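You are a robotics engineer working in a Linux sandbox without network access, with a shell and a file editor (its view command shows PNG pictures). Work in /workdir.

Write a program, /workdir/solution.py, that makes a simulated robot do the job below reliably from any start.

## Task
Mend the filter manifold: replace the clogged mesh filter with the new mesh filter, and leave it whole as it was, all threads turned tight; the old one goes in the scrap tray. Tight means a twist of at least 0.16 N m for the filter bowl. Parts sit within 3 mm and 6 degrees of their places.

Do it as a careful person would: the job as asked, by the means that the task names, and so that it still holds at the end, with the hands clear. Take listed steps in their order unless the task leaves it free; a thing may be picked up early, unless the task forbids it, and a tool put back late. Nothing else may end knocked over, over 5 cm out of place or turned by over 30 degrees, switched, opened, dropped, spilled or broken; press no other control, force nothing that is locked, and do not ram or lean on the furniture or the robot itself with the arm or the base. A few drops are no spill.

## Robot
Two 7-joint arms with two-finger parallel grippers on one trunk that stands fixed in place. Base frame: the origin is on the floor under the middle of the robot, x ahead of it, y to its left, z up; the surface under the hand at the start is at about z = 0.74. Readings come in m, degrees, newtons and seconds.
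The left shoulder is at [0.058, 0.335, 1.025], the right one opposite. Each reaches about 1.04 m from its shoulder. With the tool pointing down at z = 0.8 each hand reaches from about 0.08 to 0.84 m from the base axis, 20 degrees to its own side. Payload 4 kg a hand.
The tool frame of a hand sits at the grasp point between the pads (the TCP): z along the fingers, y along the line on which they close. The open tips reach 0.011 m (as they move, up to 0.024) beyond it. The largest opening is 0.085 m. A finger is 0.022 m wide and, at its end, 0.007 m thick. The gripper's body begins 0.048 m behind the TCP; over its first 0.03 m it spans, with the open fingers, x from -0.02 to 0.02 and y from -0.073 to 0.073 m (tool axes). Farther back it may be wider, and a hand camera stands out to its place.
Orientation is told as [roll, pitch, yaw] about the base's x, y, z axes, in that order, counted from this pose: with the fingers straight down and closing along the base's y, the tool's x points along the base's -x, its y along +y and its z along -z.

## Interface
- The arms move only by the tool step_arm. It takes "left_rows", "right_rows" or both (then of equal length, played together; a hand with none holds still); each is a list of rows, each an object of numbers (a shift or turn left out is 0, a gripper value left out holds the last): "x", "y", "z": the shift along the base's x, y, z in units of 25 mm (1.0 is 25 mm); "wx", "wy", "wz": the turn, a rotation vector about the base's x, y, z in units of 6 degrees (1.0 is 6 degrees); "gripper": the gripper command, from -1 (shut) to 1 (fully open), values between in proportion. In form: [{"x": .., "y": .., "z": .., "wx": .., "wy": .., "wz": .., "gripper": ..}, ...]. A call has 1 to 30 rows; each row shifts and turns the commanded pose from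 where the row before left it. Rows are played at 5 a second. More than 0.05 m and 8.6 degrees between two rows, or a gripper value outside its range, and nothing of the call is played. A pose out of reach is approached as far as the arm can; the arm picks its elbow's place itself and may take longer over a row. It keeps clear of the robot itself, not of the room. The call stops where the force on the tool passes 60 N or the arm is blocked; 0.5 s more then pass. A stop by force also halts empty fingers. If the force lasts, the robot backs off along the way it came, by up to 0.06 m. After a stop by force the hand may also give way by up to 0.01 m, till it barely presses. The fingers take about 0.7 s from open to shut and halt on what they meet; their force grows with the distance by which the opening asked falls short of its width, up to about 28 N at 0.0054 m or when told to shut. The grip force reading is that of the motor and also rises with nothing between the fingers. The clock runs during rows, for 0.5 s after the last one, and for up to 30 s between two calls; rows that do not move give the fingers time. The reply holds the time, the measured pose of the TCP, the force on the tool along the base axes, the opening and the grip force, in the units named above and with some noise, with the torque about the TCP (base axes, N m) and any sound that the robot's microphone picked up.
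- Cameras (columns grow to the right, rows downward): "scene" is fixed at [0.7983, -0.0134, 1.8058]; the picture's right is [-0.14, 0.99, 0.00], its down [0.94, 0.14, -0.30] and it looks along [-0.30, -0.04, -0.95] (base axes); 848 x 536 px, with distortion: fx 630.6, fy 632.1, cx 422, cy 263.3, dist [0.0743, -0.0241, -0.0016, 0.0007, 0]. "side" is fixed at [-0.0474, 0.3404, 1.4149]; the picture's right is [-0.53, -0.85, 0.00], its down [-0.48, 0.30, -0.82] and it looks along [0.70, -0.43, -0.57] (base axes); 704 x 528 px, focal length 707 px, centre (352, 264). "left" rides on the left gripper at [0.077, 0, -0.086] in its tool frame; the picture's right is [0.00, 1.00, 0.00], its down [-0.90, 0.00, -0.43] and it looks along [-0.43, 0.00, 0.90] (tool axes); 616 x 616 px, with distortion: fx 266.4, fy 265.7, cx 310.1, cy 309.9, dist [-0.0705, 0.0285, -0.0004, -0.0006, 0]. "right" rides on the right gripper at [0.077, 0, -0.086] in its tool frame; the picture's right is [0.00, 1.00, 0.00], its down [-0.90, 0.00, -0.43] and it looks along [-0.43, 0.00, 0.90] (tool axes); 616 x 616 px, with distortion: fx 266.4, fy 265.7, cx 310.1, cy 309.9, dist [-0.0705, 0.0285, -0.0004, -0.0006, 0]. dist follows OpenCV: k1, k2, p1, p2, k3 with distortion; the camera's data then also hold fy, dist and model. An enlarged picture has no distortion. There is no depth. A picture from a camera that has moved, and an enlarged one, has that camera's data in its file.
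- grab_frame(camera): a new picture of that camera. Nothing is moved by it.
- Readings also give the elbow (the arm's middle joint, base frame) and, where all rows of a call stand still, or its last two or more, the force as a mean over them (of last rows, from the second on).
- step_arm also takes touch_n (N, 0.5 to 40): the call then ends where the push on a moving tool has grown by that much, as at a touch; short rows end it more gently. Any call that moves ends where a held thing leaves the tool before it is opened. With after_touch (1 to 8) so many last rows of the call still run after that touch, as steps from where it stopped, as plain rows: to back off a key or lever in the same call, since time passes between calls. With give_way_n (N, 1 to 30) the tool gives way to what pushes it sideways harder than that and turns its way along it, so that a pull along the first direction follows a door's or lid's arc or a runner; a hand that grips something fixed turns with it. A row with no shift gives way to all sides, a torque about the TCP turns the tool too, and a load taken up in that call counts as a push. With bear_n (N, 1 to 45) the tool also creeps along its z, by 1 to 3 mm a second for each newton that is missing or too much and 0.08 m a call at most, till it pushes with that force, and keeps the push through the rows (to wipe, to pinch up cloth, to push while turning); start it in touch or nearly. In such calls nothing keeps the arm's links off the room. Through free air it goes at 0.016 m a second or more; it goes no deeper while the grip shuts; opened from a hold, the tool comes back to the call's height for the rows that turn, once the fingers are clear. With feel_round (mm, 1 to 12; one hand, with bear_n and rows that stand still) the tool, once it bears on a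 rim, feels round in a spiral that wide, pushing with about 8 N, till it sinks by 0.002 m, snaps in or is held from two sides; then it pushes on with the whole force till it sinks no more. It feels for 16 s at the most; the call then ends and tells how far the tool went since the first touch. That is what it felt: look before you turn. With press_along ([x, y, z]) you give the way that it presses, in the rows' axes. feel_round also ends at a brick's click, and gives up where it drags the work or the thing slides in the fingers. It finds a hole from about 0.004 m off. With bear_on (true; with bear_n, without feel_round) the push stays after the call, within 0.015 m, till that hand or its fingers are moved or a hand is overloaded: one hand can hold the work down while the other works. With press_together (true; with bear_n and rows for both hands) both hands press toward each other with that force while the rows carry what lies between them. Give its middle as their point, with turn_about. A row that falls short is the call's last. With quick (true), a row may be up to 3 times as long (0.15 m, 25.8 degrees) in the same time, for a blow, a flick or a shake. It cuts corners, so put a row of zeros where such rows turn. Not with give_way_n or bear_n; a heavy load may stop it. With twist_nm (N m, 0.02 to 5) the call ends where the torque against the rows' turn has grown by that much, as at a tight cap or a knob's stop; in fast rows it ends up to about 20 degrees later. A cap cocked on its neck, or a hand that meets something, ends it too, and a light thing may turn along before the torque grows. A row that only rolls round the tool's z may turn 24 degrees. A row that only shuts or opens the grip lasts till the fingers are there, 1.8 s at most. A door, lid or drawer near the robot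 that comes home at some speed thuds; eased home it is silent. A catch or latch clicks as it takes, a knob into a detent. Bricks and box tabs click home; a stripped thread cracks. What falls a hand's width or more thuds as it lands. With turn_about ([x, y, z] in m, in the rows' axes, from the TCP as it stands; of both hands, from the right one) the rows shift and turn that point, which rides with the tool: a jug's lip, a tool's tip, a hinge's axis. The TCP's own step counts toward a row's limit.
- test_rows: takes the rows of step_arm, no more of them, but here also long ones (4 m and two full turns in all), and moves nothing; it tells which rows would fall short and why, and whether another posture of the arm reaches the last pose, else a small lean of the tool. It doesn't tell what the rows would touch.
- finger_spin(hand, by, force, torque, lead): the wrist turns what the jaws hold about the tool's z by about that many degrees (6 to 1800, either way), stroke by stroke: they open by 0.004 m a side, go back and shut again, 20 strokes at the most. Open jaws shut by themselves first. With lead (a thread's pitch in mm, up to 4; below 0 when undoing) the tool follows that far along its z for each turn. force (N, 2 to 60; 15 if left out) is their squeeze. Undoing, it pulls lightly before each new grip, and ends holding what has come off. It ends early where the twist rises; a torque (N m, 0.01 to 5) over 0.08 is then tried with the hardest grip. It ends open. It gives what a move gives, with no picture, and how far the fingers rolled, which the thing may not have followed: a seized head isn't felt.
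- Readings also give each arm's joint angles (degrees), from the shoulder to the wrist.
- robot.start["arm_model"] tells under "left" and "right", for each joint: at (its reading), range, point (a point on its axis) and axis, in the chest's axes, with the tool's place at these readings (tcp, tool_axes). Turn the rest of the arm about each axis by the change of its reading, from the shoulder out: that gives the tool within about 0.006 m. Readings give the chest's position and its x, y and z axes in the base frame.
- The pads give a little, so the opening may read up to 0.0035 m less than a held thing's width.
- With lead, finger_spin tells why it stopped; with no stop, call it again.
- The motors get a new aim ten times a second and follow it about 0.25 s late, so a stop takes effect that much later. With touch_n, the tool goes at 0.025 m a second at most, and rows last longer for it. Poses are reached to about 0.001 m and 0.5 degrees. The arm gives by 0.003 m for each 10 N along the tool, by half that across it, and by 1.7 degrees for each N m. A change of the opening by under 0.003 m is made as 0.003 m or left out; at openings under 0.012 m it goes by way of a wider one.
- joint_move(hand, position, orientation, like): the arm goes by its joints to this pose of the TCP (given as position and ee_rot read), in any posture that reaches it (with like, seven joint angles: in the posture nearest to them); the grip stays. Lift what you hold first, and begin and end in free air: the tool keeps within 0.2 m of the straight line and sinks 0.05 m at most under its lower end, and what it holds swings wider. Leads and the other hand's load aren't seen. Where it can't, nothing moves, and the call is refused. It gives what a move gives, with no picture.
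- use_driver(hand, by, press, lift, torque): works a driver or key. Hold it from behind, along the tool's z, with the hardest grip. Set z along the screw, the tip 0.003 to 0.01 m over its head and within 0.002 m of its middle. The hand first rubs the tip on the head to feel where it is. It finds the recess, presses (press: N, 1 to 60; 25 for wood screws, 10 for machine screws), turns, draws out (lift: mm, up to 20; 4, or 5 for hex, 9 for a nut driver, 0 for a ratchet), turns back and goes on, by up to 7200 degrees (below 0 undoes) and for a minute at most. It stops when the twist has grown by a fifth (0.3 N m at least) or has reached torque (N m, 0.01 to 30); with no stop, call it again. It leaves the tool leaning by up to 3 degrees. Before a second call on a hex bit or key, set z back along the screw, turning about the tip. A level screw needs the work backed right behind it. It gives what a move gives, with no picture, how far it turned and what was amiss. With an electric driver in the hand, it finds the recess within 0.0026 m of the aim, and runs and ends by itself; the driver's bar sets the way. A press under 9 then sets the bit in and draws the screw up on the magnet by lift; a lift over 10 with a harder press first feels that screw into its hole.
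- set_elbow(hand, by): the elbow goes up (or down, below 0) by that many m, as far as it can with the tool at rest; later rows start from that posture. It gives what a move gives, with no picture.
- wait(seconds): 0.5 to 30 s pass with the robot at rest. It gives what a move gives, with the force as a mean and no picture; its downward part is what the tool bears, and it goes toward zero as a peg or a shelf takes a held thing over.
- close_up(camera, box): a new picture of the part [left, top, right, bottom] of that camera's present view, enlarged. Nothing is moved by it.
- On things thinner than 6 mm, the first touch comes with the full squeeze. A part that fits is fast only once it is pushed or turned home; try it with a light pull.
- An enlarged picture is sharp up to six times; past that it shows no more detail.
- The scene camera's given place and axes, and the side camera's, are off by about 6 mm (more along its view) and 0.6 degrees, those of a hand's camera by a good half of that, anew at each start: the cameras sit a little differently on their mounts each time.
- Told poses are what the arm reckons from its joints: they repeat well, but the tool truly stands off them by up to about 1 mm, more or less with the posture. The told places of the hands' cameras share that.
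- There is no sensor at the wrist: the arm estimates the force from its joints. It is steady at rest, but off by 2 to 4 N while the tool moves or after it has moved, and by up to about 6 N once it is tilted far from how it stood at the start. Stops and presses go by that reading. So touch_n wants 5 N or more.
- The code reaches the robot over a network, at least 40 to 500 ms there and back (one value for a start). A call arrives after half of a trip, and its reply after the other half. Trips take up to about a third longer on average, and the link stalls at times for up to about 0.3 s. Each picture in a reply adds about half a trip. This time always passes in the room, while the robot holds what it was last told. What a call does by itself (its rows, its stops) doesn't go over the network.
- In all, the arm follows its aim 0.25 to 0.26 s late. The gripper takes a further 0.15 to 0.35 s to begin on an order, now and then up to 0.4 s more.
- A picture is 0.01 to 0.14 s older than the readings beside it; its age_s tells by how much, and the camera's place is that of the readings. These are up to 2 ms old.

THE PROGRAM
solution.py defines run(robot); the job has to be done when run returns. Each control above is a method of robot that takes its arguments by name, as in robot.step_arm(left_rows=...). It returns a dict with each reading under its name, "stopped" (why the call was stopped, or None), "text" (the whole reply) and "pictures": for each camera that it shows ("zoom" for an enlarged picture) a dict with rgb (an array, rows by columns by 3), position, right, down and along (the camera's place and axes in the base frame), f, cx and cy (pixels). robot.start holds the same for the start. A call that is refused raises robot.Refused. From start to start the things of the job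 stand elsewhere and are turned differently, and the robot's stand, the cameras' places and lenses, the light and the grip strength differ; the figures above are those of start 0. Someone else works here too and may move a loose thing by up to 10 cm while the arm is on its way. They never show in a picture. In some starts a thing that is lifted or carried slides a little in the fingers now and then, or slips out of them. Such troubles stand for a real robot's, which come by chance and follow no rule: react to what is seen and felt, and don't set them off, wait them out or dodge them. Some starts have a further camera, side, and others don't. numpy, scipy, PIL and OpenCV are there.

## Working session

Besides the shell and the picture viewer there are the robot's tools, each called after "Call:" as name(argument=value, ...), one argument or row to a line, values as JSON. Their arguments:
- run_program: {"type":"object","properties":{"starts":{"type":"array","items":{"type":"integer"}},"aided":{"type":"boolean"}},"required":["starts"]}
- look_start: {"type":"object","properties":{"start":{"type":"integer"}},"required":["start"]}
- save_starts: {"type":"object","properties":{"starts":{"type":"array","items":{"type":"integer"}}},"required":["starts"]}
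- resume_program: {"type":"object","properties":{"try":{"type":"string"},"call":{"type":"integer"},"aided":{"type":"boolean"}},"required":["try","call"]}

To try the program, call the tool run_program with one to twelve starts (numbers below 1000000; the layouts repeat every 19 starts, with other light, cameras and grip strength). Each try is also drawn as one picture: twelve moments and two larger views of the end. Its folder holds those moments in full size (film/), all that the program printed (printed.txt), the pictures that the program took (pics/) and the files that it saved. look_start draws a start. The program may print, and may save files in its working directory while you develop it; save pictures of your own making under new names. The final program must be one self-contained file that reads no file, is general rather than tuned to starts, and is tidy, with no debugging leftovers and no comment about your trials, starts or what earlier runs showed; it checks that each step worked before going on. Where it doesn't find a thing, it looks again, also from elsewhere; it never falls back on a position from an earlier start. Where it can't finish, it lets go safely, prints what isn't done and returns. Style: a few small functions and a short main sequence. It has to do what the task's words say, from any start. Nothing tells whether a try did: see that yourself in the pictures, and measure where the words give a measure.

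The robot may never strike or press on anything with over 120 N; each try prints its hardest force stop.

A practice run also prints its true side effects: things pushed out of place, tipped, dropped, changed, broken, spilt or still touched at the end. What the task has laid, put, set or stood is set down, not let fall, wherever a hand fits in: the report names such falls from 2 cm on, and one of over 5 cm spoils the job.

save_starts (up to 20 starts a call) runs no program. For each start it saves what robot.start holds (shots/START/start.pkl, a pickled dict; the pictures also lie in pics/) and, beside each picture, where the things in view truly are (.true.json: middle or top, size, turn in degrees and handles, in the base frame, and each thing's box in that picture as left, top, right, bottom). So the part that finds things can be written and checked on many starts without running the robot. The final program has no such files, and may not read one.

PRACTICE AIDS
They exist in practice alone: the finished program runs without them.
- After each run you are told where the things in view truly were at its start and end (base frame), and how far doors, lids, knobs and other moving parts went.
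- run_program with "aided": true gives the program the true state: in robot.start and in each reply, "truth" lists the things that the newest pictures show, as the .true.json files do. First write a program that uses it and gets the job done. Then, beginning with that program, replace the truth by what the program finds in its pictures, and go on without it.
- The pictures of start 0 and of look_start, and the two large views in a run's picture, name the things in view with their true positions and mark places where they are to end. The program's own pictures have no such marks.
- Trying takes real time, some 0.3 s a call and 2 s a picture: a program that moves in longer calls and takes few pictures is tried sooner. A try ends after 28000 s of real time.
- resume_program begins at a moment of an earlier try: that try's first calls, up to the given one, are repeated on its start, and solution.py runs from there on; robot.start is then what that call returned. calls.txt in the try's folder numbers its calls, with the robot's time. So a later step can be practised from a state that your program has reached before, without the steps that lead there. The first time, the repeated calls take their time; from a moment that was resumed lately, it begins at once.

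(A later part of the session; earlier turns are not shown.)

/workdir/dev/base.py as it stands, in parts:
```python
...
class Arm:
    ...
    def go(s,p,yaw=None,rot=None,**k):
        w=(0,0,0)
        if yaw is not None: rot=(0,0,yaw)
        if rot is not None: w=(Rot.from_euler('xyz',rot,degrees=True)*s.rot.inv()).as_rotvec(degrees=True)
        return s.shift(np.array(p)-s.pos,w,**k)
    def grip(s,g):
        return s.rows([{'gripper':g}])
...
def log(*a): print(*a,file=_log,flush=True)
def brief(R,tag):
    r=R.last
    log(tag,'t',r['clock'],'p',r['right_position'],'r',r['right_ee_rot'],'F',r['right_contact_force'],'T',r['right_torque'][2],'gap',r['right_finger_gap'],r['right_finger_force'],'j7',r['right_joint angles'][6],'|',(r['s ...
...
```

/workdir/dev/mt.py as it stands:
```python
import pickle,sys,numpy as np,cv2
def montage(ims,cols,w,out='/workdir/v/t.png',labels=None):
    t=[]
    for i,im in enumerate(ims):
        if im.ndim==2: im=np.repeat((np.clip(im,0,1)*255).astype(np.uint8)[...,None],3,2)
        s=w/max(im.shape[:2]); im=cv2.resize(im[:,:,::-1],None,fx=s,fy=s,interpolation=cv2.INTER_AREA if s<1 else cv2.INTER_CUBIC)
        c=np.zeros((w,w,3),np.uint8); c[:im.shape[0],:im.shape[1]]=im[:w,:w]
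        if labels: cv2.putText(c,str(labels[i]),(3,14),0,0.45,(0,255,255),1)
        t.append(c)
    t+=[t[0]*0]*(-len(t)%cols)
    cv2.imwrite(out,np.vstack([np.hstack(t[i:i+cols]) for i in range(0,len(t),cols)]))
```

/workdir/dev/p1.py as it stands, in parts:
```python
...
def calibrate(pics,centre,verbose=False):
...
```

```bash
cd /workdir && grep -n -i "test_rows" -A2 runs/005_start8/solution.py | cut -c1-260; cat runs/005_start8/printed.txt | cut -c1-400 | head -20; ls runs/005_start8; grep -i -E "row|reach|fall" runs/005_start8/log.txt | cut -c1-500 | head; cat runs/005_start8/calls.txt | head -30 | cut -c1-200
```

```text
50:    print(robot.test_rows(right_rows=[{'z':0.2}]*12)['text'])
51-    R.shift([0,0,0],[0,0,-270],turn=23.9); brief(R,'roll')
52-    R.shift(np.r_[b[:2],0.864]-R.pos,step=0.02); brief(R,'down')
 left t 2.4 p [0.3596, 0.4804, 1.1189] r [-0.1, 0.4, 50.0] F [-0.3, -0.5, -0.7] T [0.11, -0.06, 0.12] gap 0.0852 0.2 j [-42.8, 3.7, -17.1, 89.4, 0.9, 87.3, 155.8] stop None pics []
 right t 4.7 p [0.5751, 0.0148, 0.9491] r [0.0, 0.2, 0.1] F [1.5, -1.1, -1.6] T [0.1, 0.13, 0.09] gap 0.0852 0.1 j [33.1, 47.6, -1.4, 51.6, 1.0, 81.0, 145.9] stop None pics []
every row is in reach
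roll t 10.2 p [0.5753, 0.0152, 0.9495] r [-0.1, 0.1, 90.1] F [1.3, 0.7, -1.4] T [-0.13, 0.09, 0.0] gap 0.0852 j7 -99.9 | None {}
down t 11.9 p [0.5746, 0.0153, 0.864] r [-0.1, 0.1, 90.2] F [0.5, -0.1, -0.5] T [0.02, 0.09, 0.06] gap 0.0852 j7 -96.4 | None {}
grip t 14.2 p [0.5745, 0.0152, 0.8649] r [-0.1, 0.1, 90.2] F [1.0, -0.5, -0.9] T [0.06, 0.12, 0.08] gap 0.0449 j7 -96.4 | None {}
ccw3 t 15.2 p [0.5746, 0.0152, 0.8649] r [-0.1, 0.0, 92.4] F [-0.1, -1.2, -0.3] T [0.25, -0.08, -0.15] gap 0.0449 j7 -93.9 | None {}
ccw3 t 16.1 p [0.5746, 0.0152, 0.8649] r [-0.1, 0.0, 95.7] F [0.5, 0.5, 0.7] T [0.0, 0.11, -0.21] gap 0.0449 j7 -90.8 | None {}
ccw3 t 17.1 p [0.5746, 0.0152, 0.8649] r [-0.1, 0.0, 98.5] F [2.0, 0.6, 0.5] T [-0.1, 0.28, -0.22] gap 0.0449 j7 -88.2 | None {}
ccw3 t 18.1 p [0.5746, 0.0152, 0.865] r [-0.1, 0.0, 101.5] F [0.0, -0.3, 0.7] T [0.07, 0.07, -0.17] gap 0.0449 j7 -85.4 | None {}
ccw3 t 19.0 p [0.5746, 0.0152, 0.865] r [-0.1, 0.0, 104.6] F [-0.2, 0.3, -1.2] T [0.01, -0.04, -0.09] gap 0.0449 j7 -82.6 | None {}
   bowl [0.575, 0.015, 0.841] -76.0 0
ccw240 t 23.6 p [0.5743, 0.0154, 0.8669] r [0.2, 0.1, -14.5] F [-2.9, -1.2, 2.4] T [0.1, -0.08, -0.05] gap 0.0449 j7 103.8 | None {}
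   bowl [0.575, 0.015, 0.843] 165.0 0
cw210 t 29.7 p [0.5744, 0.0152, 0.865] r [-0.2, 0.0, 153.8] F [1.5, 0.2, -0.5] T [0.01, -0.01, -0.08] gap 0.0449 j7 -34.4 | stopped in row 9 (right hand): the torque grew by the amount asked; the commanded pose is now the measured one {}
   bowl [0.575, 0.015, 0.842] -26.0 0
cw slow t 34.8 p [0.5744, 0.0152, 0.8648] r [-0.1, 0.0, 129.5] F [0.0, 0.7, -0.9] T [-0.07, 0.02, 0.03] gap 0.0449 j7 -57.1 | stopped in row 14 (right hand): the torque grew by the amount asked; the commanded pose is now the measured one {}
   bowl [0.575, 0.015, 0.841] -51.0 0
cw3 t 36.2 p [0.5744, 0.0152, 0.8648] r [-0.1, 0.0, 126.4] F [0.6, 0.1, -1.1] T [-0.08, 0.09, 0.06] gap 0.0449 j7 -60.1 | None {}
cw3 t 37.1 p [0.5744, 0.0152, 0.8648] r [-0.1, 0.0, 123.6] F [1.9, 0.7, 0.9] T [-0.23, 0.2, 0.02] gap 0.0449 j7 -62.7 | None {}
calls.txt
film
film.png
pics
printed.txt
solution.py
1 2.4 s step_arm
2 4.7 s step_arm
3 5.0 s test_rows
4 10.2 s step_arm
5 11.9 s step_arm
6 14.2 s step_arm
7 15.2 s step_arm
8 16.1 s step_arm
9 17.1 s step_arm
10 18.1 s step_arm
11 19.0 s step_arm
12 19.3 s grab_frame
13 23.6 s step_arm
14 23.9 s grab_frame
15 29.7 s step_arm
16 30.0 s grab_frame
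17 34.8 s step_arm
18 35.1 s grab_frame
19 36.2 s step_arm
20 37.1 s step_arm
21 37.4 s grab_frame
22 38.5 s step_arm
23 39.5 s step_arm
24 39.8 s grab_frame
25 40.9 s step_arm
26 41.9 s step_arm
27 42.2 s grab_frame
28 43.3 s step_arm
29 44.2 s step_arm
30 44.5 s grab_framegrep: runs/005_start8/log.txt: No such file or directory
```

```bash
cd /workdir && tail -12 runs/005_start8/printed.txt | cut -c1-300; grep -n "finger_spin" runs/00[56]_start{8,2}/solution.py 2>/dev/null| cut -c1-250; cat > dev/e5.py <<'E'
import time,pickle
def R_(yaw,tilt): return Rot.from_euler('xyz',[0,-tilt,yaw],degrees=True)
def rows_to(a,b,n=None):
    a=np.array(a,float);b=np.array(b,float)
    n=n or int(max(1,np.ceil(np.abs(b-a)[3:].max()/30)))
    ps=np.linspace(a,b,n+1); out=[]
    for p,q in zip(ps,ps[1:]):
        w=(R_(*q[3:])*R_(*p[3:]).inv()).as_rotvec(degrees=True)
        out.append(dict(zip(('x','y','z','wx','wy','wz'),map(float,np.r_[(q-p)[:3]/.025,w/6]))))
    return out
def run(robot):
    R=Arm(robot,'right'); L=Arm(robot,'left')
    L.go([0.36,0.48,1.12],50,step=.045)
    R.go([0.45,-0.1,1.05],0,step=.045)
    here=[.45,-.1,1.05,0,0]
    first=True
    for p in ([.575,-.035,.85],[.43,-.1,.80],[.675,-.035,.85]):
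        for tilt in (-90,-70,-50,-30,30,50):
            s=''
            for yaw in range(-390,61,30):
                t=time.time(); r=robot.test_rows(right_rows=rows_to(here,p+[yaw,tilt])); dt=time.time()-t
                ok=r['text'].startswith('every row')
                s+='#' if ok else '.'
                if not ok and (first or yaw==-180): log('   ',list(r),round(dt,2),r['text'][:400]); first=False
            log(p,tilt,s,round(dt,2))
    P=[]
    for g in (1,.5,0.03,-.4,-1):
        R.grip(g); P.append((R.last['right_finger_gap'],R.pos,R.last['right_ee_rot'],robot.grab_frame(camera='right')['pictures']['right']))
    R.grip(1)
    for y,t in ((-180,-45),(-90,-90)):
        q=[.45,-.1,.95,y,t]
        rows=rows_to(here,q,40)
        t0=time.time();R.rows(rows[:20]);R.rows(rows[20:]); brief(R,'at'); log(time.time()-t0,R.last['right_joint angles'],R.last['right_elbow']); here=q
        for c in ('scene','left'): P.append((0,R.pos,R.last['right_ee_rot'],robot.grab_frame(camera=c)['pictures'][c]))
        pic=P[-2][3]; v=R.pos+[0,0,0.03]-pic['position']; z=v@pic['along']
        u=pic['cx']+pic['f']*(v@pic['right'])/z; w=pic['cy']+pic['f']*(v@pic['down'])/z
        P.append((0,R.pos,R.last['right_ee_rot'],robot.close_up(camera='scene',box=[int(u-170),int(max(0,w-130)),int(u+170),int(w+130)])['pictures']['zoom']))
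    pickle.dump(P,open('P.pkl','wb'))
E
cat dev/base.py dev/e5.py > solution.py
```

```text
cw3 t 36.2 p [0.5744, 0.0152, 0.8648] r [-0.1, 0.0, 126.4] F [0.6, 0.1, -1.1] T [-0.08, 0.09, 0.06] gap 0.0449 j7 -60.1 | None {}
cw3 t 37.1 p [0.5744, 0.0152, 0.8648] r [-0.1, 0.0, 123.6] F [1.9, 0.7, 0.9] T [-0.23, 0.2, 0.02] gap 0.0449 j7 -62.7 | None {}
   bowl [0.575, 0.015, 0.841] -57.0 0
cw3 t 38.5 p [0.5743, 0.0152, 0.8648] r [-0.1, 0.0, 120.6] F [1.7, -0.6, -0.9] T [-0.04, 0.03, 0.09] gap 0.0449 j7 -65.7 | None {}
cw3 t 39.5 p [0.5743, 0.0152, 0.8648] r [-0.1, 0.0, 117.6] F [0.9, -0.4, -0.5] T [-0.07, -0.03, 0.06] gap 0.0449 j7 -68.5 | None {}
   bowl [0.575, 0.015, 0.841] -63.0 0
cw3 t 40.9 p [0.5743, 0.0152, 0.8647] r [-0.1, 0.0, 114.7] F [1.2, 0.5, -0.3] T [-0.18, 0.04, 0.13] gap 0.0449 j7 -71.3 | None {}
cw3 t 41.9 p [0.5743, 0.0152, 0.8647] r [-0.1, 0.0, 111.7] F [1.6, 0.5, 0.4] T [-0.12, 0.07, 0.07] gap 0.0449 j7 -74.1 | None {}
   bowl [0.575, 0.015, 0.841] -69.0 0
cw3 t 43.3 p [0.5743, 0.0152, 0.8647] r [-0.1, 0.0, 109.0] F [2.1, -0.7, 0.3] T [0.03, 0.17, 0.16] gap 0.0449 j7 -76.8 | None {}
cw3 t 44.2 p [0.5743, 0.0152, 0.8647] r [-0.1, 0.0, 105.9] F [1.9, 0.6, -0.5] T [-0.14, 0.14, 0.27] gap 0.0449 j7 -79.8 | None {}
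   bowl [0.575, 0.015, 0.841] -74.0 0
runs/006_start2/solution.py:67:    R.take(robot.finger_spin(hand='right',by=90,force=30,torque=0.3,lead=2)); brief(R,'spin')
runs/006_start2/solution.py:69:    R.take(robot.finger_spin(hand='right',by=90,force=60,torque=1.0,lead=2)); brief(R,'spin')
```

Call:
run_program(
  starts=[0],
)

```text
start 0: the program ran to its end; ended at 60 s after 311 calls; force stops 0; side effects: none; picture: runs/009_start0/film.png
truly, at the start (base frame, m): new mesh filter middle [0.644, -0.089, 0.778], turned 151.0 degrees; filter bowl middle [0.575, -0.035, 0.841], turned -90.0 degrees; scrap tray top [0.595, 0.195, 0.743], turned -90.0 degrees; scrap tray middle [0.595, 0.195, 0.755], turned -90.0 degrees
truly, at the end (base frame, m): new mesh filter middle [0.644, -0.089, 0.778], turned 151.0 degrees; filter bowl middle [0.575, -0.035, 0.841], turned -90.0 degrees; scrap tray top [0.595, 0.195, 0.743], turned -90.0 degrees; scrap tray middle [0.595, 0.195, 0.755], turned -90.0 degrees
```

```bash
cd /workdir && cut -c1-330 runs/009_start0/log.txt; python3 -c "
import pickle,sys
sys.path.insert(0,'dev')
from mt import montage
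P=pickle.load(open('runs/009_start0/P.pkl','rb'))
print([p[0] for p in P])
montage([P[i][3]['rgb'] for i in (0,2,4,7,9,10)],3,600)
"
```

```text
    ['stopped', 'text', 'right hand would fall short', 'pictures'] 1.15 right hand would fall short: row 10, 11, 12, 13 (row 10: joint 6 at its end (1 is at the shoulder); short by 0.021 m and 33.0 degrees; no clear posture reaches the last pose from here)
[0.575, -0.035, 0.85] -90 .....#######.... 0.59
[0.575, -0.035, 0.85] -70 .....#######.... 0.49
[0.575, -0.035, 0.85] -50 ....########.... 0.57
[0.575, -0.035, 0.85] -30 ...##########... 0.57
    ['stopped', 'text', 'right hand would fall short', 'pictures'] 1.05 right hand would fall short: row 6 (row 6: joint 6 at its end (1 is at the shoulder); short by 0.011 m and 8.0 degrees; no clear posture reaches the last pose from here; it does with the tool turned by [9.0, -11.0, -5.0] degrees about the base axes)
[0.575, -0.035, 0.85] 30 .######..####### 0.25
    ['stopped', 'text', 'right hand would fall short', 'pictures'] 0.91 right hand would fall short: row 5, 6 (row 5: joint 6 at its end (1 is at the shoulder); short by 0.039 m and 29.0 degrees; no clear posture reaches the last pose from here; it does with the tool turned by [14.0, -21.0, -16.0] degrees about the base axes)
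[0.575, -0.035, 0.85] 50 #####......##### 0.23
    ['stopped', 'text', 'right hand would fall short', 'pictures'] 1.21 right hand would fall short: row 5, 6 (row 5: joint 4, 7 at its end (1 is at the shoulder); short by 0.042 m and 34.0 degrees; another posture of the arm reaches the last pose)
[0.43, -0.1, 0.8] -90 .........####... 0.6
    ['stopped', 'text', 'right hand would fall short', 'pictures'] 0.92 right hand would fall short: row 5, 6 (row 5: joint 4 at its end (1 is at the shoulder); short by 0.03 m and 23.0 degrees; another posture of the arm reaches the last pose)
[0.43, -0.1, 0.8] -70 ....##...####... 0.72
[0.43, -0.1, 0.8] -50 .#######.####### 0.23
[0.43, -0.1, 0.8] -30 ################ 0.2
[0.43, -0.1, 0.8] 30 ################ 0.24
[0.43, -0.1, 0.8] 50 #..###########.# 0.21
[0.675, -0.035, 0.85] -90 ......#####..... 0.63
[0.675, -0.035, 0.85] -70 .....######..... 0.46
[0.675, -0.035, 0.85] -50 .....#######.... 0.5
[0.675, -0.035, 0.85] -30 .....#######.... 1.46
    ['stopped', 'text', 'right hand would fall short', 'pictures'] 0.67 right hand would fall short: row 5, 6 (row 5: joint 6 at its end (1 is at the shoulder); short by 0.041 m and 25.0 degrees; no clear posture reaches the last pose from here)
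[0.675, -0.035, 0.85] 30 .####......##### 0.53
    ['stopped', 'text', 'right hand would fall short', 'pictures'] 0.63 right hand would fall short: row 4, 5, 6 (row 4: joint 6 at its end (1 is at the shoulder); short by 0.021 m and 13.0 degrees; no clear posture reaches the last pose from here)
[0.675, -0.035, 0.85] 50 ##.........##### 0.25
at t 45.9 p [0.4502, -0.1002, 0.9503] r [-0.1, 45.1, 179.9] F [-1.3, -0.1, 0.1] T 0.06 gap 0.0851 0.0 j7 -19.0 |  
7.737443447113037 [108.6, 31.7, 77.4, 132.5, -25.2, 3.9, -19.0] [-0.0021, -0.112, 1.3801]
at t 59.7 p [0.4668, -0.0883, 0.9608] r [-21.9, 66.9, -140.4] F [-0.8, 0.6, 3.4] T -0.18 gap 0.0851 0.0 j7 81.0 |  
12.641664743423462 [-50.6, 69.9, -81.5, 136.5, -15.4, -18.4, 81.0] [0.3009, -0.6411, 1.1761]
[0.0851, 0.0644, 0.0441, 0.0252, 0.0, 0, 0, 0, 0, 0, 0]
```

View /workdir/v/t.png

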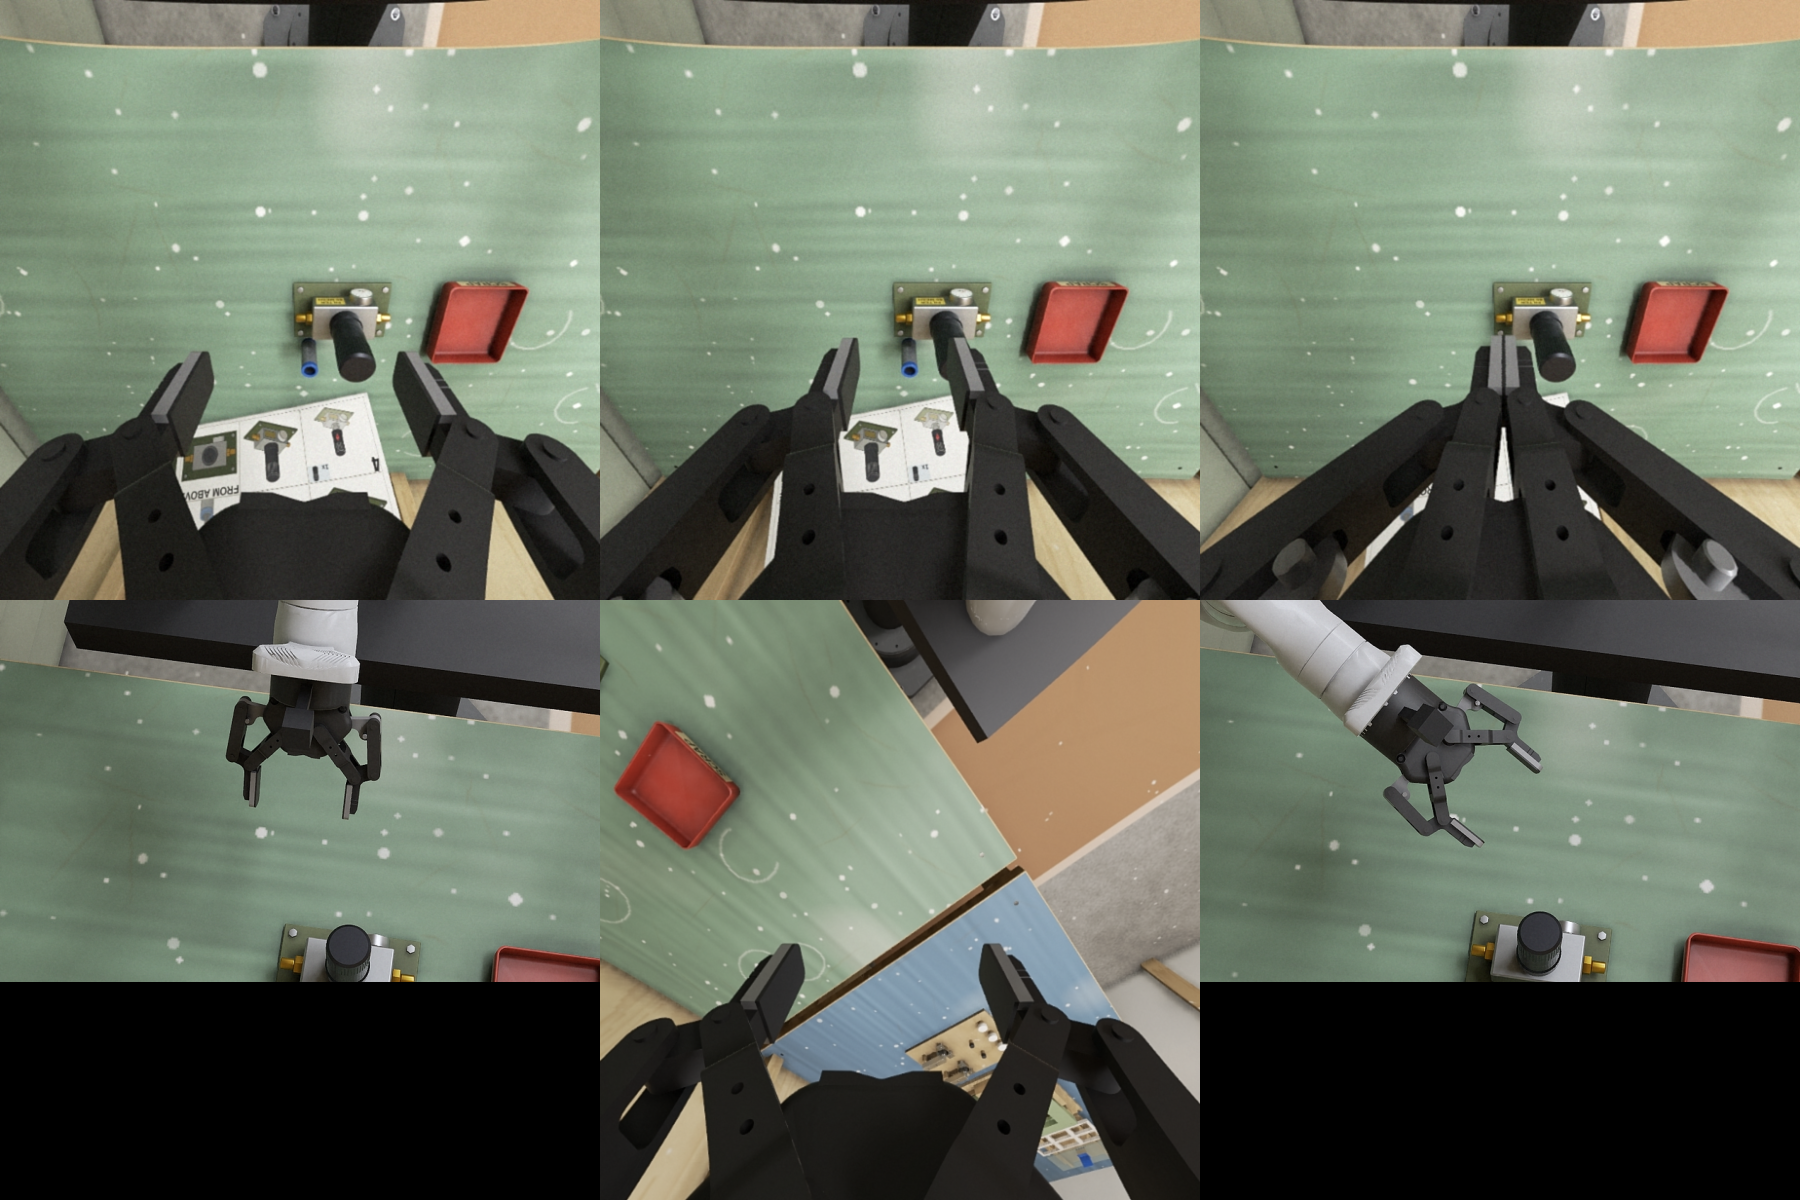

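```bash
cd /workdir && mkdir -p src && cat > dev/prep.py <<'E'
import pickle,glob,sys,numpy as np,cv2
sys.path.insert(0,'dev')
import p1
out=[]
for d in sorted(glob.glob('runs/00[78]_*')):
    S=pickle.load(open(d+'/shots.pkl','rb'))
    b=[t for t in S[1]['truth'] if t['name']=='filter bowl'][0]['centre']
    m=p1.calibrate([s['pic'] for s in S[:5]],b,True)
    rgb=S[1]['pic']['rgb']; tab=np.median(rgb[20:330].reshape(-1,3),0)
    for i,s in enumerate(S):
        if 'zoom' in s:
            z=dict(s['zoom']); z['rgb']=cv2.imencode('.png',z['rgb'])[1]
            out.append(dict(run=d[5:],i=i,tag=s['tag'],truth={t['name']:t for t in s['truth']},pos=np.array(s['pos']),rot=s['rot'],gap=s['gap'],zoom=z,mount=m,tab=tab,b=np.array(b)))
pickle.dump(out,open('dev/Z.pkl','wb')); print(len(out))
E
python3 dev/prep.py; ls -la dev/Z.pkl
```

```text
279 med0 1.58 med 0.31 in 0.80 [ 0.32 -2.77  2.13] [-0.2  -0.21  0.3 ]
283 med0 7.85 med 0.32 in 0.74 [-1.31 -4.24 -3.11] [ 0.36 -0.1  -0.12]
251 med0 5.31 med 0.31 in 0.79 [ 0.23 -3.79 -3.6 ] [-0.11 -0.57  0.53]
112 med0 6.36 med 0.19 in 0.81 [ 4.89 -2.6  -2.77] [-0.06  0.1   0.06]
221 med0 2.94 med 0.24 in 0.82 [ 0.8  -2.2  -7.66] [-0.1  -0.34 -0.31]
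165 med0 5.38 med 0.34 in 0.79 [-2.48 -1.23  2.19] [ 0.28 -0.04  0.02]
187 med0 3.37 med 0.26 in 0.81 [-2.23 -1.67  0.23] [-0.24 -0.17  0.07]
200 med0 7.96 med 0.35 in 0.71 [2.49 5.48 3.41] [-0.3  -0.21  0.41]
218 med0 2.06 med 0.20 in 0.84 [-1.16 -1.86  3.79] [0.11 0.14 0.13]
70 med0 3.31 med 0.20 in 0.82 [-1.78  2.7  -3.46] [ 0.01  0.04 -0.22]
20 med0 4.70 med 1.16 in 0.42 [ 8.2   1.73 11.08] [ 0.02 -2.11  2.43]
28 med0 2.25 med 0.17 in 0.82 [1.91 0.34 2.82] [ 0.04  0.25 -0.22]
282 med0 5.51 med 0.34 in 0.79 [ 2.71 -2.79  1.14] [ 0.27 -0.   -0.06]
273 med0 2.77 med 0.13 in 0.81 [ 0.08 -1.16 -3.16] [ 0.09  0.11 -0.05]
196 med0 4.59 med 0.26 in 0.77 [ 0.15 -2.89 -0.52] [ 0.23 -0.01  0.12]
83 med0 1.26 med 0.22 in 0.81 [-0.47  0.66 -5.33] [-0.12 -0.19  0.44]
268 med0 6.45 med 0.28 in 0.81 [1.96 2.45 4.57] [-0.43  0.13 -0.08]
45 med0 0.79 med 0.54 in 0.56 [-1.27  1.01  7.53] [ 0.31  0.56 -1.17]
258 med0 5.45 med 0.17 in 0.83 [ 3.76  2.02 -0.04] [-0.15 -0.01 -0.43]
87 med0 11.77 med 9.08 in 0.15 [-12.42  -5.16  38.08] [ 1.46  1.71 -0.78]
471
-rw-r--r-- 1 agent agent 232430854 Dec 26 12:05 dev/Z.pkl
```

```bash
cd /workdir && cat > dev/vis.py <<'E'
from dataclasses import dataclass
from itertools import combinations, product
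import cv2
import numpy as np
from scipy.optimize import least_squares
from scipy.spatial import cKDTree
from scipy.spatial.transform import Rotation

BENCH = 0.74
UP = np.array([0.0, 0.0, 1.0])

def unit(v): return v / np.linalg.norm(v)
def ramp(x, low, high): return np.clip((x - low) / (high - low), 0, 1)
def blur(image, sigma): return cv2.GaussianBlur(image, (0, 0), sigma)

def blue(rgb, pixel):
    r, g, b = cv2.split(blur(rgb, 1))
    return ramp((b - r) / (b + r + 0.15), 0.06, 0.16)

def black(rgb, pixel):
    r, g, b = cv2.split(blur(rgb, 1))
    dark = ramp(g, 0.42, 0.30)
    grey = ramp(g - (r + b) / 2, 0.06, 0.03) * ramp(g, 0.9, 0.7) * ramp(r-b, .2, .1)
    return np.maximum(dark, grey)

def coiled(rgb, pixel):
    light = np.log(rgb.mean(2) + 0.1)
    bands = np.abs(blur(light, 0.0003 / pixel) - blur(light, 0.0008 / pixel))
    return ramp(blur(bands, 0.0007 / pixel), 0.02, 0.05)

@dataclass(eq=False)
class Part:
    name: str
    cue: object
    profile: tuple
    bore: float = 0
    @property
    def half(self): return self.profile[-1][0]
    @property
    def radius(self): return max(r for _, r, _ in self.profile)

FILTER = ((-0.038, 0.013, 1), (-0.030, 0.013, 0), (0.030, 0.013, 1), (0.038, 0.013, 0))
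NEW = Part('new mesh filter', blue, FILTER, 0.009)
OLD = Part('clogged mesh filter', blue, FILTER, 0.009)
SPRING = Part('filter spring', coiled, ((-0.010, 0.011, 1), (0.010, 0.011, 0)))
BOWL = Part('filter bowl', black, ((-0.053, 0.0245, 1), (-0.036, 0.0245, 1), (-0.033, 0.022, 1), (0.050, 0.0225, 1), (0.053, 0.020, 0)))

def gripper_boxes(gap):
    pad, tip = gap / 2, 0.011 + 0.013 * np.sqrt(max(0, 1 - (gap / 0.0855) ** 2))
    finger = [(-0.011, 0.011, pad, pad + 0.007, tip - 0.038, tip),
              (-0.011, 0.011, pad, pad + 0.014, tip - 0.045, tip - 0.007),
              (-0.02, 0.02, pad, pad + 0.027, -0.09, tip - 0.040),
              (-0.02, 0.02, 0, min(0.073, pad + 0.05), -0.12, -0.048)]
    mirrored = [(a, b, -d, -c, e, f) for a, b, c, d, e, f in finger]
    return np.reshape(finger + mirrored + [(-0.046, 0.046, -0.046, 0.046, -0.36, -0.09), (0, 0.105, -0.02, 0.02, -0.125, -0.07)], (-1, 3, 2))

class View:
    def __init__(self, picture, mount=np.zeros(6), bench=1):
        told = np.column_stack([picture['right'], picture['down'], picture['along']])
        self.origin = picture['position'] + told @ mount[:3]
        self.axes = told @ Rotation.from_rotvec(mount[3:]).as_matrix()
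        self.f, self.middle = picture['f'], np.array([picture['cx'], picture['cy']])
        self.picture = picture; self.bench=bench
    @property
    def rgb(self): return (self.picture['rgb'] / self.bench * [0.85, 1, 0.8]).astype(np.float32)
    def project(self, points):
        q = (points - self.origin) @ self.axes
        return q[..., :2] / np.maximum(q[..., 2:], 0.005) * self.f + self.middle
    def on_level(self, pixels, z):
        rays = np.insert((pixels - self.middle) / self.f, 2, 1, axis=-1) @ self.axes.T
        return self.origin + rays * (z - self.origin[2]) / np.minimum(rays[..., 2:], -0.01)
    def pixel_size(self, point):
        return max((point - self.origin) @ self.axes[:, 2], 0.05) / self.f

def fill(canvas, pixels, value):
    cv2.fillConvexPoly(canvas, cv2.convexHull(np.round(pixels.reshape(-1,2) * 16).astype(np.int32)), value, shift=4)

def across(axis):
    u = unit(np.cross(axis, [0.6, 0.48, 0.64]))
    return u, np.cross(axis, u)
ANG=np.linspace(0, 2 * np.pi, 32, endpoint=False)[:,None]
def rims(part, centre, axis):
    u, v = across(axis)
    circle = np.cos(ANG) * u + np.sin(ANG) * v
    return np.array([centre + h * axis + r * circle for h, r, _ in part.profile])

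def draw(part, centre, axis, view, corner, shape):
    canvas = np.zeros(shape, np.float32)
    rings = rims(part, centre, axis)
    pixels = view.project(rings) - corner
    eye = (view.origin - centre) @ axis
    heights = [h for h, _, _ in part.profile]
    for i in sorted(range(len(heights) - 1), key=lambda i: -abs(heights[i] + heights[i + 1] - 2 * eye)):
        fill(canvas, pixels[i:i + 2], part.profile[i][2])
    if part.bore and abs(eye) > part.half:
        end = rings[-1 if eye > 0 else 0]
        fill(canvas, view.project(end.mean(0) + (end - end.mean(0)) * part.bore / part.radius) - corner, 0.3)
    return canvas

def gripper_mask(view,pos,R,gap,grow=0.0012):
    m=np.ones(view.picture['rgb'].shape[:2],np.float32)
    for box in gripper_boxes(gap)[:8]:
        b=box+[-grow,grow]; b[2,0]=max(b[2,0],-0.085)
        fill(m,view.project(pos+np.array(list(product(*b)))@R.T),0)
    return m
def tool_axes(rot): return Rotation.from_euler('xyz',rot,degrees=True).as_matrix()@np.diag([-1.,1,-1])

def spots(view):
    rgb=view.rgb
    ground=cv2.medianBlur((ramp(rgb,0,2)*255).astype(np.uint8),31).astype(np.float32)/127.5+0.01
    gain=(rgb/ground).min(2)
    green=(ground[...,1]>1.08*ground[...,[0,2]].max(2))&(blur(gain,1)>0.8)
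    clear=cv2.erode(green.astype(np.uint8),np.ones((15,15)))
    _,_,stats,middles=cv2.connectedComponentsWithStats((blur(gain,0.8)>1.13).astype(np.uint8))
    return np.array([m for m,s in zip(middles[1:],stats[1:]) if 6<s[4]<300 and clear[int(m[1]),int(m[0])]]).reshape(-1,2)

def calibrate(pictures,bench,verbose=False):
    marks=[spots(View(p,bench=bench)) for p in pictures]
    def on_bench(mount): return [View(p,mount).on_level(m,BENCH)[:,:2] for p,m in zip(pictures,marks)]
    def misfit(mount):
        w=on_bench(mount)
        return np.concatenate([(w[i][a]-w[j][b]).ravel() for i,j,a,b in pairs]+[0.04*mount])
    mount=np.zeros(6)
    for reach in (0.025,0.012,0.005,0.002):
        w=on_bench(mount); pairs=[]
        for i,j in combinations(range(len(w)),2):
            d,b=cKDTree(w[j]).query(w[i]); a=np.flatnonzero(d<reach)
            pairs.append((i,j,a,b[a]))
        mount=least_squares(misfit,mount,loss='cauchy',f_scale=reach/5,x_scale=0.003).x
    r=np.abs(misfit(mount))
    if verbose: print([len(m) for m in marks],len(r)//2,'med %.2f'%(np.median(r)*1e3),np.round(mount[:3]*1e3,2),np.round(np.degrees(mount[3:]),2))
    return mount
E
cat > dev/prep.py <<'E'
import pickle,glob,sys,numpy as np,cv2
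sys.path.insert(0,'dev')
import vis
def flat(p):
    K=np.array([[p['f'],0,p['cx']],[0,p['fy'],p['cy']],[0,0,1]]); K2=K.copy(); K2[1,1]=p['f']
    q={k:v for k,v in p.items() if k not in('dist','fy')}; q['rgb']=cv2.undistort(p['rgb'],K,np.array(p['dist']),None,K2); return q
Z=pickle.load(open('dev/Z.pkl','rb')); W={}
for d in sorted(glob.glob('runs/00[78]_*')):
    S=pickle.load(open(d+'/shots.pkl','rb'))
    rgb=S[1]['pic']['rgb']; tab=np.median(rgb[20:330].reshape(-1,3),0)
    P=[flat(s['pic']) for s in S[:5]]
    W[d[5:]]=(P,tab,S[0]['truth'],[(s['pos'],s['rot']) for s in S[:5]])
    m=vis.calibrate(P,tab,True)
    for z in Z:
        if z['run']==d[5:]: z['mount']=m
pickle.dump(Z,open('dev/Z.pkl','wb')); pickle.dump(W,open('dev/W.pkl','wb'))
E
python3 dev/prep.py
```

```text
[58, 49, 42, 33, 32] 253 med 0.26 [ 0.42 -2.5   1.95] [-0.16 -0.24  0.34]
[56, 48, 45, 36, 31] 271 med 0.26 [-1.3  -4.06 -3.33] [ 0.37 -0.11 -0.07]
[66, 49, 41, 36, 33] 276 med 0.28 [ 0.25 -3.58 -3.52] [-0.07 -0.58  0.56]
[58, 52, 37, 32, 36] 267 med 0.22 [ 5.06 -2.63 -2.58] [-0.06  0.08  0.04]
[51, 44, 33, 25, 25] 190 med 0.25 [ 0.74 -2.13 -7.61] [-0.09 -0.33 -0.31]
[48, 42, 36, 32, 27] 199 med 0.29 [-2.56 -1.59  2.94] [ 0.24 -0.03  0.  ]
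[73, 47, 45, 38, 34] 286 med 0.25 [-2.1  -1.56  1.1 ] [-0.21 -0.18  0.03]
[53, 39, 34, 31, 27] 229 med 0.27 [2.29 5.49 3.3 ] [-0.31 -0.17  0.39]
[61, 47, 37, 32, 29] 230 med 0.23 [-1.27 -1.95  3.56] [0.08 0.16 0.07]
[41, 38, 30, 21, 20] 161 med 0.30 [-1.71  2.72 -3.67] [ 0.   -0.01 -0.1 ]
[48, 39, 34, 33, 27] 180 med 0.43 [1.13 3.98 5.22] [ 0.08 -0.71  1.2 ]
[53, 42, 38, 28, 27] 212 med 0.23 [ 2.01 -0.01  2.56] [-0.04  0.25 -0.3 ]
[53, 51, 45, 32, 33] 272 med 0.31 [ 2.41 -3.1   1.16] [ 0.21  0.06 -0.12]
[64, 49, 40, 35, 33] 273 med 0.16 [ 0.09 -1.17 -3.11] [ 0.08  0.12 -0.06]
[59, 43, 36, 24, 24] 215 med 0.24 [ 0.08 -2.78 -0.6 ] [0.24 0.   0.13]
[59, 44, 37, 31, 31] 227 med 0.24 [-0.49  0.79 -5.55] [-0.1  -0.22  0.58]
[62, 47, 41, 35, 35] 258 med 0.25 [1.74 2.46 4.62] [-0.44  0.17 -0.14]
[57, 47, 39, 33, 28] 199 med 0.60 [-4.41  0.54 -1.95] [-0.15  1.52 -3.16]
[65, 46, 44, 30, 31] 239 med 0.19 [ 3.71  2.32 -0.31] [-0.11 -0.   -0.46]
[43, 33, 30, 23, 19] 180 med 0.20 [-4.18  1.62 -4.74] [0.16 0.06 0.08]
```

```bash
cd /workdir && python3 -c "
import pickle,sys,numpy as np
sys.path.insert(0,'dev')
import vis
W=pickle.load(open('dev/W.pkl','rb'))
for k in ('008_start11','008_start4','008_start17'):
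    P,tab,t,pr=W[k]; print(k,[p['age_s'] for p in P],pr)
    for drop in range(5): vis.calibrate(P[:drop]+P[drop+1:],tab,True)
"; head -12 runs/008_start4/calls.txt; head -12 runs/008_start17/calls.txt
```

```text
008_start11 [0.121, 0.1, 0.109, 0.12, 0.099] [([0.4493, -0.0995, 1.1], [-0.1, -9.8, -0.1]), ([0.5462, -0.135, 0.9897], [0.1, 0.0, 0.1]), ([0.5457, -0.1353, 0.9901], [0.4, -0.3, -89.9]), ([0.5756, -0.1361, 0.94], [0.1, -0.4, 179.6]), ([0.5758, -0.1353, 0.9399], [0.0, -0.3, 69.7])]
[39, 34, 33, 27] 114 med 0.24 [-2.03  2.9   8.26] [-0.03  0.19 -0.23]
[48, 34, 33, 27] 114 med 0.34 [0.88 4.13 4.89] [ 0.1  -0.67  1.15]
[48, 39, 33, 27] 94 med 0.29 [0.78 4.28 5.54] [ 0.13 -0.61  0.92]
[48, 39, 34, 27] 105 med 0.32 [1.42 2.89 5.42] [-0.05 -0.81  1.43]
[48, 39, 34, 33] 117 med 0.38 [2.21 4.51 5.01] [ 0.13 -0.9   1.4 ]
008_start4 [0.124, 0.119, 0.108, 0.123, 0.106] [([0.4503, -0.1001, 1.0996], [-0.2, -9.7, -0.1]), ([0.494, -0.085, 0.9902], [0.2, -0.3, -0.2]), ([0.4944, -0.0851, 0.9905], [0.1, -0.2, -90.3]), ([0.5248, -0.0845, 0.9409], [0.3, 0.0, 180.0]), ([0.5247, -0.0853, 0.9406], [0.0, -0.3, 70.1])]
[47, 39, 33, 28] 116 med 0.58 [-5.09  1.55 -3.96] [-0.06  1.7  -3.5 ]
[57, 39, 33, 28] 109 med 0.50 [-5.92  1.26 -2.52] [-0.11  1.83 -3.63]
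[57, 47, 33, 28] 116 med 0.58 [-4.84 -0.74 -4.61] [-0.44  1.6  -3.58]
[57, 47, 39, 28] 145 med 0.53 [ 0.25 -1.28  2.37] [-0.18  0.49 -1.66]
[57, 47, 39, 33] 137 med 0.59 [-3.27  0.11 -1.93] [-0.22  1.27 -2.78]
008_start17 [0.137, 0.129, 0.13, 0.138, 0.122] [([0.4507, -0.0993, 1.1003], [-0.3, -9.9, -0.1]), ([0.5444, -0.0358, 0.9908], [0.1, -0.2, 0.1]), ([0.5448, -0.0363, 0.9888], [0.1, -0.4, -89.8]), ([0.5736, -0.035, 0.9397], [0.3, -0.1, -180.0]), ([0.5745, -0.0355, 0.9396], [0.3, -0.1, 69.9])]
[43, 36, 24, 24] 112 med 0.22 [-0.19 -2.97  0.1 ] [ 0.24  0.09 -0.1 ]
[59, 36, 24, 24] 126 med 0.27 [-0.16 -2.62 -1.06] [ 0.25  0.05 -0.  ]
[59, 43, 24, 24] 122 med 0.22 [ 0.09 -3.06 -0.75] [0.2  0.   0.11]
[59, 43, 36, 24] 145 med 0.27 [ 0.03 -2.81 -0.3 ] [0.26 0.03 0.15]
[59, 43, 36, 24] 147 med 0.18 [ 0.23 -2.45 -0.55] [ 0.28 -0.04  0.22]
1 2.8 s step_arm
2 3.8 s step_arm
3 3.9 s grab_frame
4 5.3 s step_arm
5 5.4 s grab_frame
6 5.5 s close_up
7 7.2 s step_arm
8 7.3 s grab_frame
9 7.4 s close_up
10 8.4 s step_arm
11 10.4 s step_arm
12 10.4 s grab_frame
1 2.6 s step_arm
2 4.0 s step_arm
3 4.3 s grab_frame
4 6.9 s step_arm
5 7.2 s grab_frame
6 7.7 s close_up
7 10.5 s step_arm
8 10.8 s grab_frame
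9 11.3 s close_up
10 13.4 s step_arm
11 15.9 s step_arm
12 16.2 s grab_frame
```

```bash
cd /workdir && cat >> dev/vis.py <<'E'

class Sight:
    """cue map of one part in one view"""
    def __init__(self, part, view, point):
        self.part, self.view = part, view
        self.cue = part.cue(view.rgb, view.pixel_size(point)).astype(np.float32)

    def window(self, centre, axis, margin):
        pixel = self.view.pixel_size(centre)
        step = max(1, round(0.0008 / pixel))
        outline = self.view.project(rims(self.part, centre, axis)).reshape(-1, 2)
        corner = np.floor(outline.min(0) - margin / pixel)
        size = np.minimum(np.ceil((outline.max(0) + margin / pixel - corner) / step), 400).astype(int)
        shift = np.c_[np.eye(2), -corner]
        shrink = lambda im: cv2.resize(im, tuple(size), interpolation=cv2.INTER_AREA)
        cue, free = (shrink(cv2.warpAffine(im, shift, tuple(size * step), flags=cv2.INTER_NEAREST)) for im in (self.cue, self.view.free))
        model = lambda c, a: shrink(draw(self.part, c, a, self.view, corner, tuple(size[::-1] * step)))
        return cue, free, model, pixel * step

    def score(self, centre, axis):
        cue, free, model, pixel = self.window(centre, axis, 0.006)
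        drawn = model(centre, axis)
        near = cv2.dilate(drawn, np.ones((3, 3)), iterations=max(1,round(0.004 / pixel))) > 0
        union = (np.maximum(cue, drawn) * free * near).sum()
        return (np.minimum(cue, drawn) * free).sum() / max(union, 0.5 * drawn.sum(), 1)

    def fit(self, centre, axis, moves, blurs=(0.004, 0.002, 0.001)):
        def pose(q):
            twist = q @ moves
            return centre + twist[:3], Rotation.from_rotvec(twist[3:]).apply(axis)
        q = np.zeros(len(moves))
        nudges = np.diag(0.0006 / np.linalg.norm(moves * np.repeat([1, self.part.half + 0.01], 3), axis=1))
        for soft in blurs:
            cue, free, model, pixel = self.window(*pose(q), 0.006 + 3 * soft)
            gain = pixel * np.sqrt(soft) * GAIN
            misfit = lambda q: gain * blur((model(*pose(q)) - cue) * free, soft / pixel).ravel()
            for _ in range(5):
                slope = np.array([(misfit(q + n) - misfit(q - n)) / (2 * n.max()) for n in nudges])
                step = np.linalg.solve(slope @ slope.T + np.eye(len(q)), slope @ misfit(q) + q)
                size = np.abs(step / nudges.diagonal()).max() * 0.0006
                q = q - step * min(1, 1.5 * soft / (size + 1e-9))
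                if size < soft / 15: break
        return (*pose(q), self.score(*pose(q)))
GAIN=20000
def twists(shifts, turns):
    return np.array([np.r_[s, 0, 0, 0] for s in shifts] + [np.r_[0, 0, 0, np.radians(t)] for t in turns])
E
cat > dev/ev1.py <<'E'
import pickle,sys,time,numpy as np,cv2
sys.path.insert(0,'dev')
from vis import *
from mt import montage
Z=[z for z in pickle.load(open('dev/Z.pkl','rb')) if z['run'] not in('008_start11','008_start4')]
def mkview(z):
    p=dict(z['zoom']); p['rgb']=cv2.imdecode(p['rgb'],1)
    v=View(p,z['mount'],z['tab']); v.R=tool_axes(z['rot']); v.free=gripper_mask(v,z['pos'],v.R,z['gap']); return v
def tpose(z,part):
    t=z['truth'].get(part.name)
    if t is None: return None
    return np.array(t['centre']),t['tilt'],t['yaw']
def overlay(s,c,a):
    im=s.view.picture['rgb'].copy()
    d=draw(s.part,c,a,s.view,np.zeros(2),im.shape[:2])
    im[cv2.morphologyEx(d,cv2.MORPH_GRADIENT,np.ones((2,2)))>0.1]=(255,0,0)
    im[cv2.morphologyEx(s.view.free,cv2.MORPH_GRADIENT,np.ones((2,2)))>0.1]=(255,255,0)
    return im
if __name__=='__main__':
    part={'bowl':BOWL,'new':NEW,'old':OLD,'spring':SPRING}[sys.argv[1]]; tags=sys.argv[2].split(',')
    ims=[];lab=[]
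    rng=np.random.default_rng(0)
    for z in Z:
        if z['tag'] not in tags: continue
        tp=tpose(z,part)
        if tp is None or tp[1]>20: continue
        v=mkview(z); c=tp[0]; s=Sight(part,v,c); t=time.time()
        hand=len(sys.argv)>3
        if hand: mv=twists([v.R[:,0]*.003,v.R[:,1]*.001,v.R[:,2]*.006],[v.R[:,1]*5]); c0=c
        else: mv=twists(np.diag([.02,.02,.0002]),[]); c0=c+np.r_[rng.normal(size=2)*.003,0]
        c2,a2,sc=s.fit(c0,UP,mv)
        e=(c2-c)@v.R*1e3
        print(z['run'],z['tag'][:14],'err tool',np.round(e,1),'tilt %.1f/%d'%(np.degrees(np.arccos(min(1,a2[2]))),tp[1]),'sc %.2f t %.2f'%(sc,time.time()-t))
        if len(ims)<24: ims+=[overlay(s,c2,a2),s.cue]; lab+=[z['run'],'']
    montage(ims,6,300,labels=lab)
E
python3 dev/ev1.py bowl "over filter bowl,around filter bowl"; python3 dev/ev1.py bowl "cal" | head -32
```

```text
007_start0 over filter bo err tool [-0.9 -0.2  0.2] tilt 0.0/0 sc 0.70 t 0.11
007_start0 around filter  err tool [-1.2 -0.3  0. ] tilt 0.0/0 sc 0.90 t 0.11
007_start15 over filter bo err tool [ 0.3 -0.2  0.2] tilt 0.0/0 sc 0.82 t 0.08
007_start15 around filter  err tool [-0.9  0.4  0. ] tilt 0.0/0 sc 0.93 t 0.12
007_start2 over filter bo err tool [0.2 0.1 0.1] tilt 0.0/0 sc 0.84 t 0.09
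007_start2 around filter  err tool [0.6 0.5 0. ] tilt 0.0/0 sc 0.95 t 0.08
007_start3 over filter bo err tool [-0.2 -0.1  0.1] tilt 0.0/0 sc 0.82 t 0.09
007_start3 around filter  err tool [-0.2  0.  -0. ] tilt 0.0/0 sc 0.92 t 0.09
007_start5 over filter bo err tool [-0.6 -1.1  0.2] tilt 0.0/0 sc 0.79 t 0.09
007_start5 around filter  err tool [-0.5 -0.6 -0. ] tilt 0.0/0 sc 0.93 t 0.19
007_start6 over filter bo err tool [0.5 1.7 0.2] tilt 0.0/0 sc 0.74 t 0.13
007_start6 around filter  err tool [0.5 1.9 0. ] tilt 0.0/0 sc 0.94 t 0.08
007_start8 over filter bo err tool [-0.1  0.6  0.1] tilt 0.0/0 sc 0.84 t 0.08
007_start8 around filter  err tool [-0.   0.2 -0. ] tilt 0.0/0 sc 0.92 t 0.12
007_start0 cal err tool [0.8 0.5 0.1] tilt 0.0/0 sc 0.81 t 0.09
007_start0 cal err tool [-0.2  0.6  0.1] tilt 0.0/0 sc 0.70 t 0.13
007_start0 cal err tool [-0.   0.5  0.1] tilt 0.0/0 sc 0.86 t 0.08
007_start0 cal err tool [-0.1  0.4  0.1] tilt 0.0/0 sc 0.83 t 0.10
007_start12 cal err tool [0.5 0.1 0. ] tilt 0.0/0 sc 0.90 t 0.09
007_start12 cal err tool [-0.6  0.5  0.1] tilt 0.0/0 sc 0.79 t 0.11
007_start12 cal err tool [0.5 0.8 0. ] tilt 0.0/0 sc 0.91 t 0.09
007_start12 cal err tool [-0.1  0.2  0.1] tilt 0.0/0 sc 0.90 t 0.07
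007_start15 cal err tool [ 1.3 -0.   0. ] tilt 0.0/0 sc 0.93 t 0.08
007_start15 cal err tool [-0.6 -0.1  0.1] tilt 0.0/0 sc 0.82 t 0.11
007_start15 cal err tool [0.2 1.4 0. ] tilt 0.0/0 sc 0.91 t 0.08
007_start15 cal err tool [1.  0.8 0.1] tilt 0.0/0 sc 0.89 t 0.07
007_start2 cal err tool [ 0.7 -0.2  0. ] tilt 0.0/0 sc 0.97 t 0.07
007_start2 cal err tool [-0.8  0.2  0.1] tilt 0.0/0 sc 0.82 t 0.10
007_start2 cal err tool [0.4 1.2 0. ] tilt 0.0/0 sc 0.92 t 0.07
007_start2 cal err tool [0.3 0.6 0.1] tilt 0.0/0 sc 0.90 t 0.07
007_start3 cal err tool [ 0.3  0.  -0. ] tilt 0.0/0 sc 0.97 t 0.07
007_start3 cal err tool [-0.5  0.1  0. ] tilt 0.0/0 sc 0.88 t 0.08
007_start3 cal err tool [0.2 1.  0. ] tilt 0.0/0 sc 0.92 t 0.07
007_start3 cal err tool [-0.7  0.6  0.1] tilt 0.0/0 sc 0.90 t 0.11
007_start5 cal err tool [ 0.6 -0.2  0. ] tilt 0.0/0 sc 0.95 t 0.09
007_start5 cal err tool [-0.2  0.2  0.1] tilt 0.0/0 sc 0.81 t 0.10
007_start5 cal err tool [0.9 0.8 0. ] tilt 0.0/0 sc 0.92 t 0.07
007_start5 cal err tool [0.4 0.6 0.1] tilt 0.0/0 sc 0.79 t 0.10
007_start6 cal err tool [1.8 1.4 0. ] tilt 0.0/0 sc 0.92 t 0.08
007_start6 cal err tool [ 0.8 -0.7  0.1] tilt 0.0/0 sc 0.80 t 0.09
007_start6 cal err tool [-0.3 -0.3  0. ] tilt 0.0/0 sc 0.93 t 0.07
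007_start6 cal err tool [-0.3  1.6  0.1] tilt 0.0/0 sc 0.86 t 0.07
007_start8 cal err tool [1.6 0.2 0. ] tilt 0.0/0 sc 0.96 t 0.06
007_start8 cal err tool [ 0.1 -0.7  0. ] tilt 0.0/0 sc 0.81 t 0.10
007_start8 cal err tool [-0.3  0.6  0.1] tilt 0.0/0 sc 0.92 t 0.08
007_start8 cal err tool [0.7 0.9 0.1] tilt 0.0/0 sc 0.80 t 0.10
```

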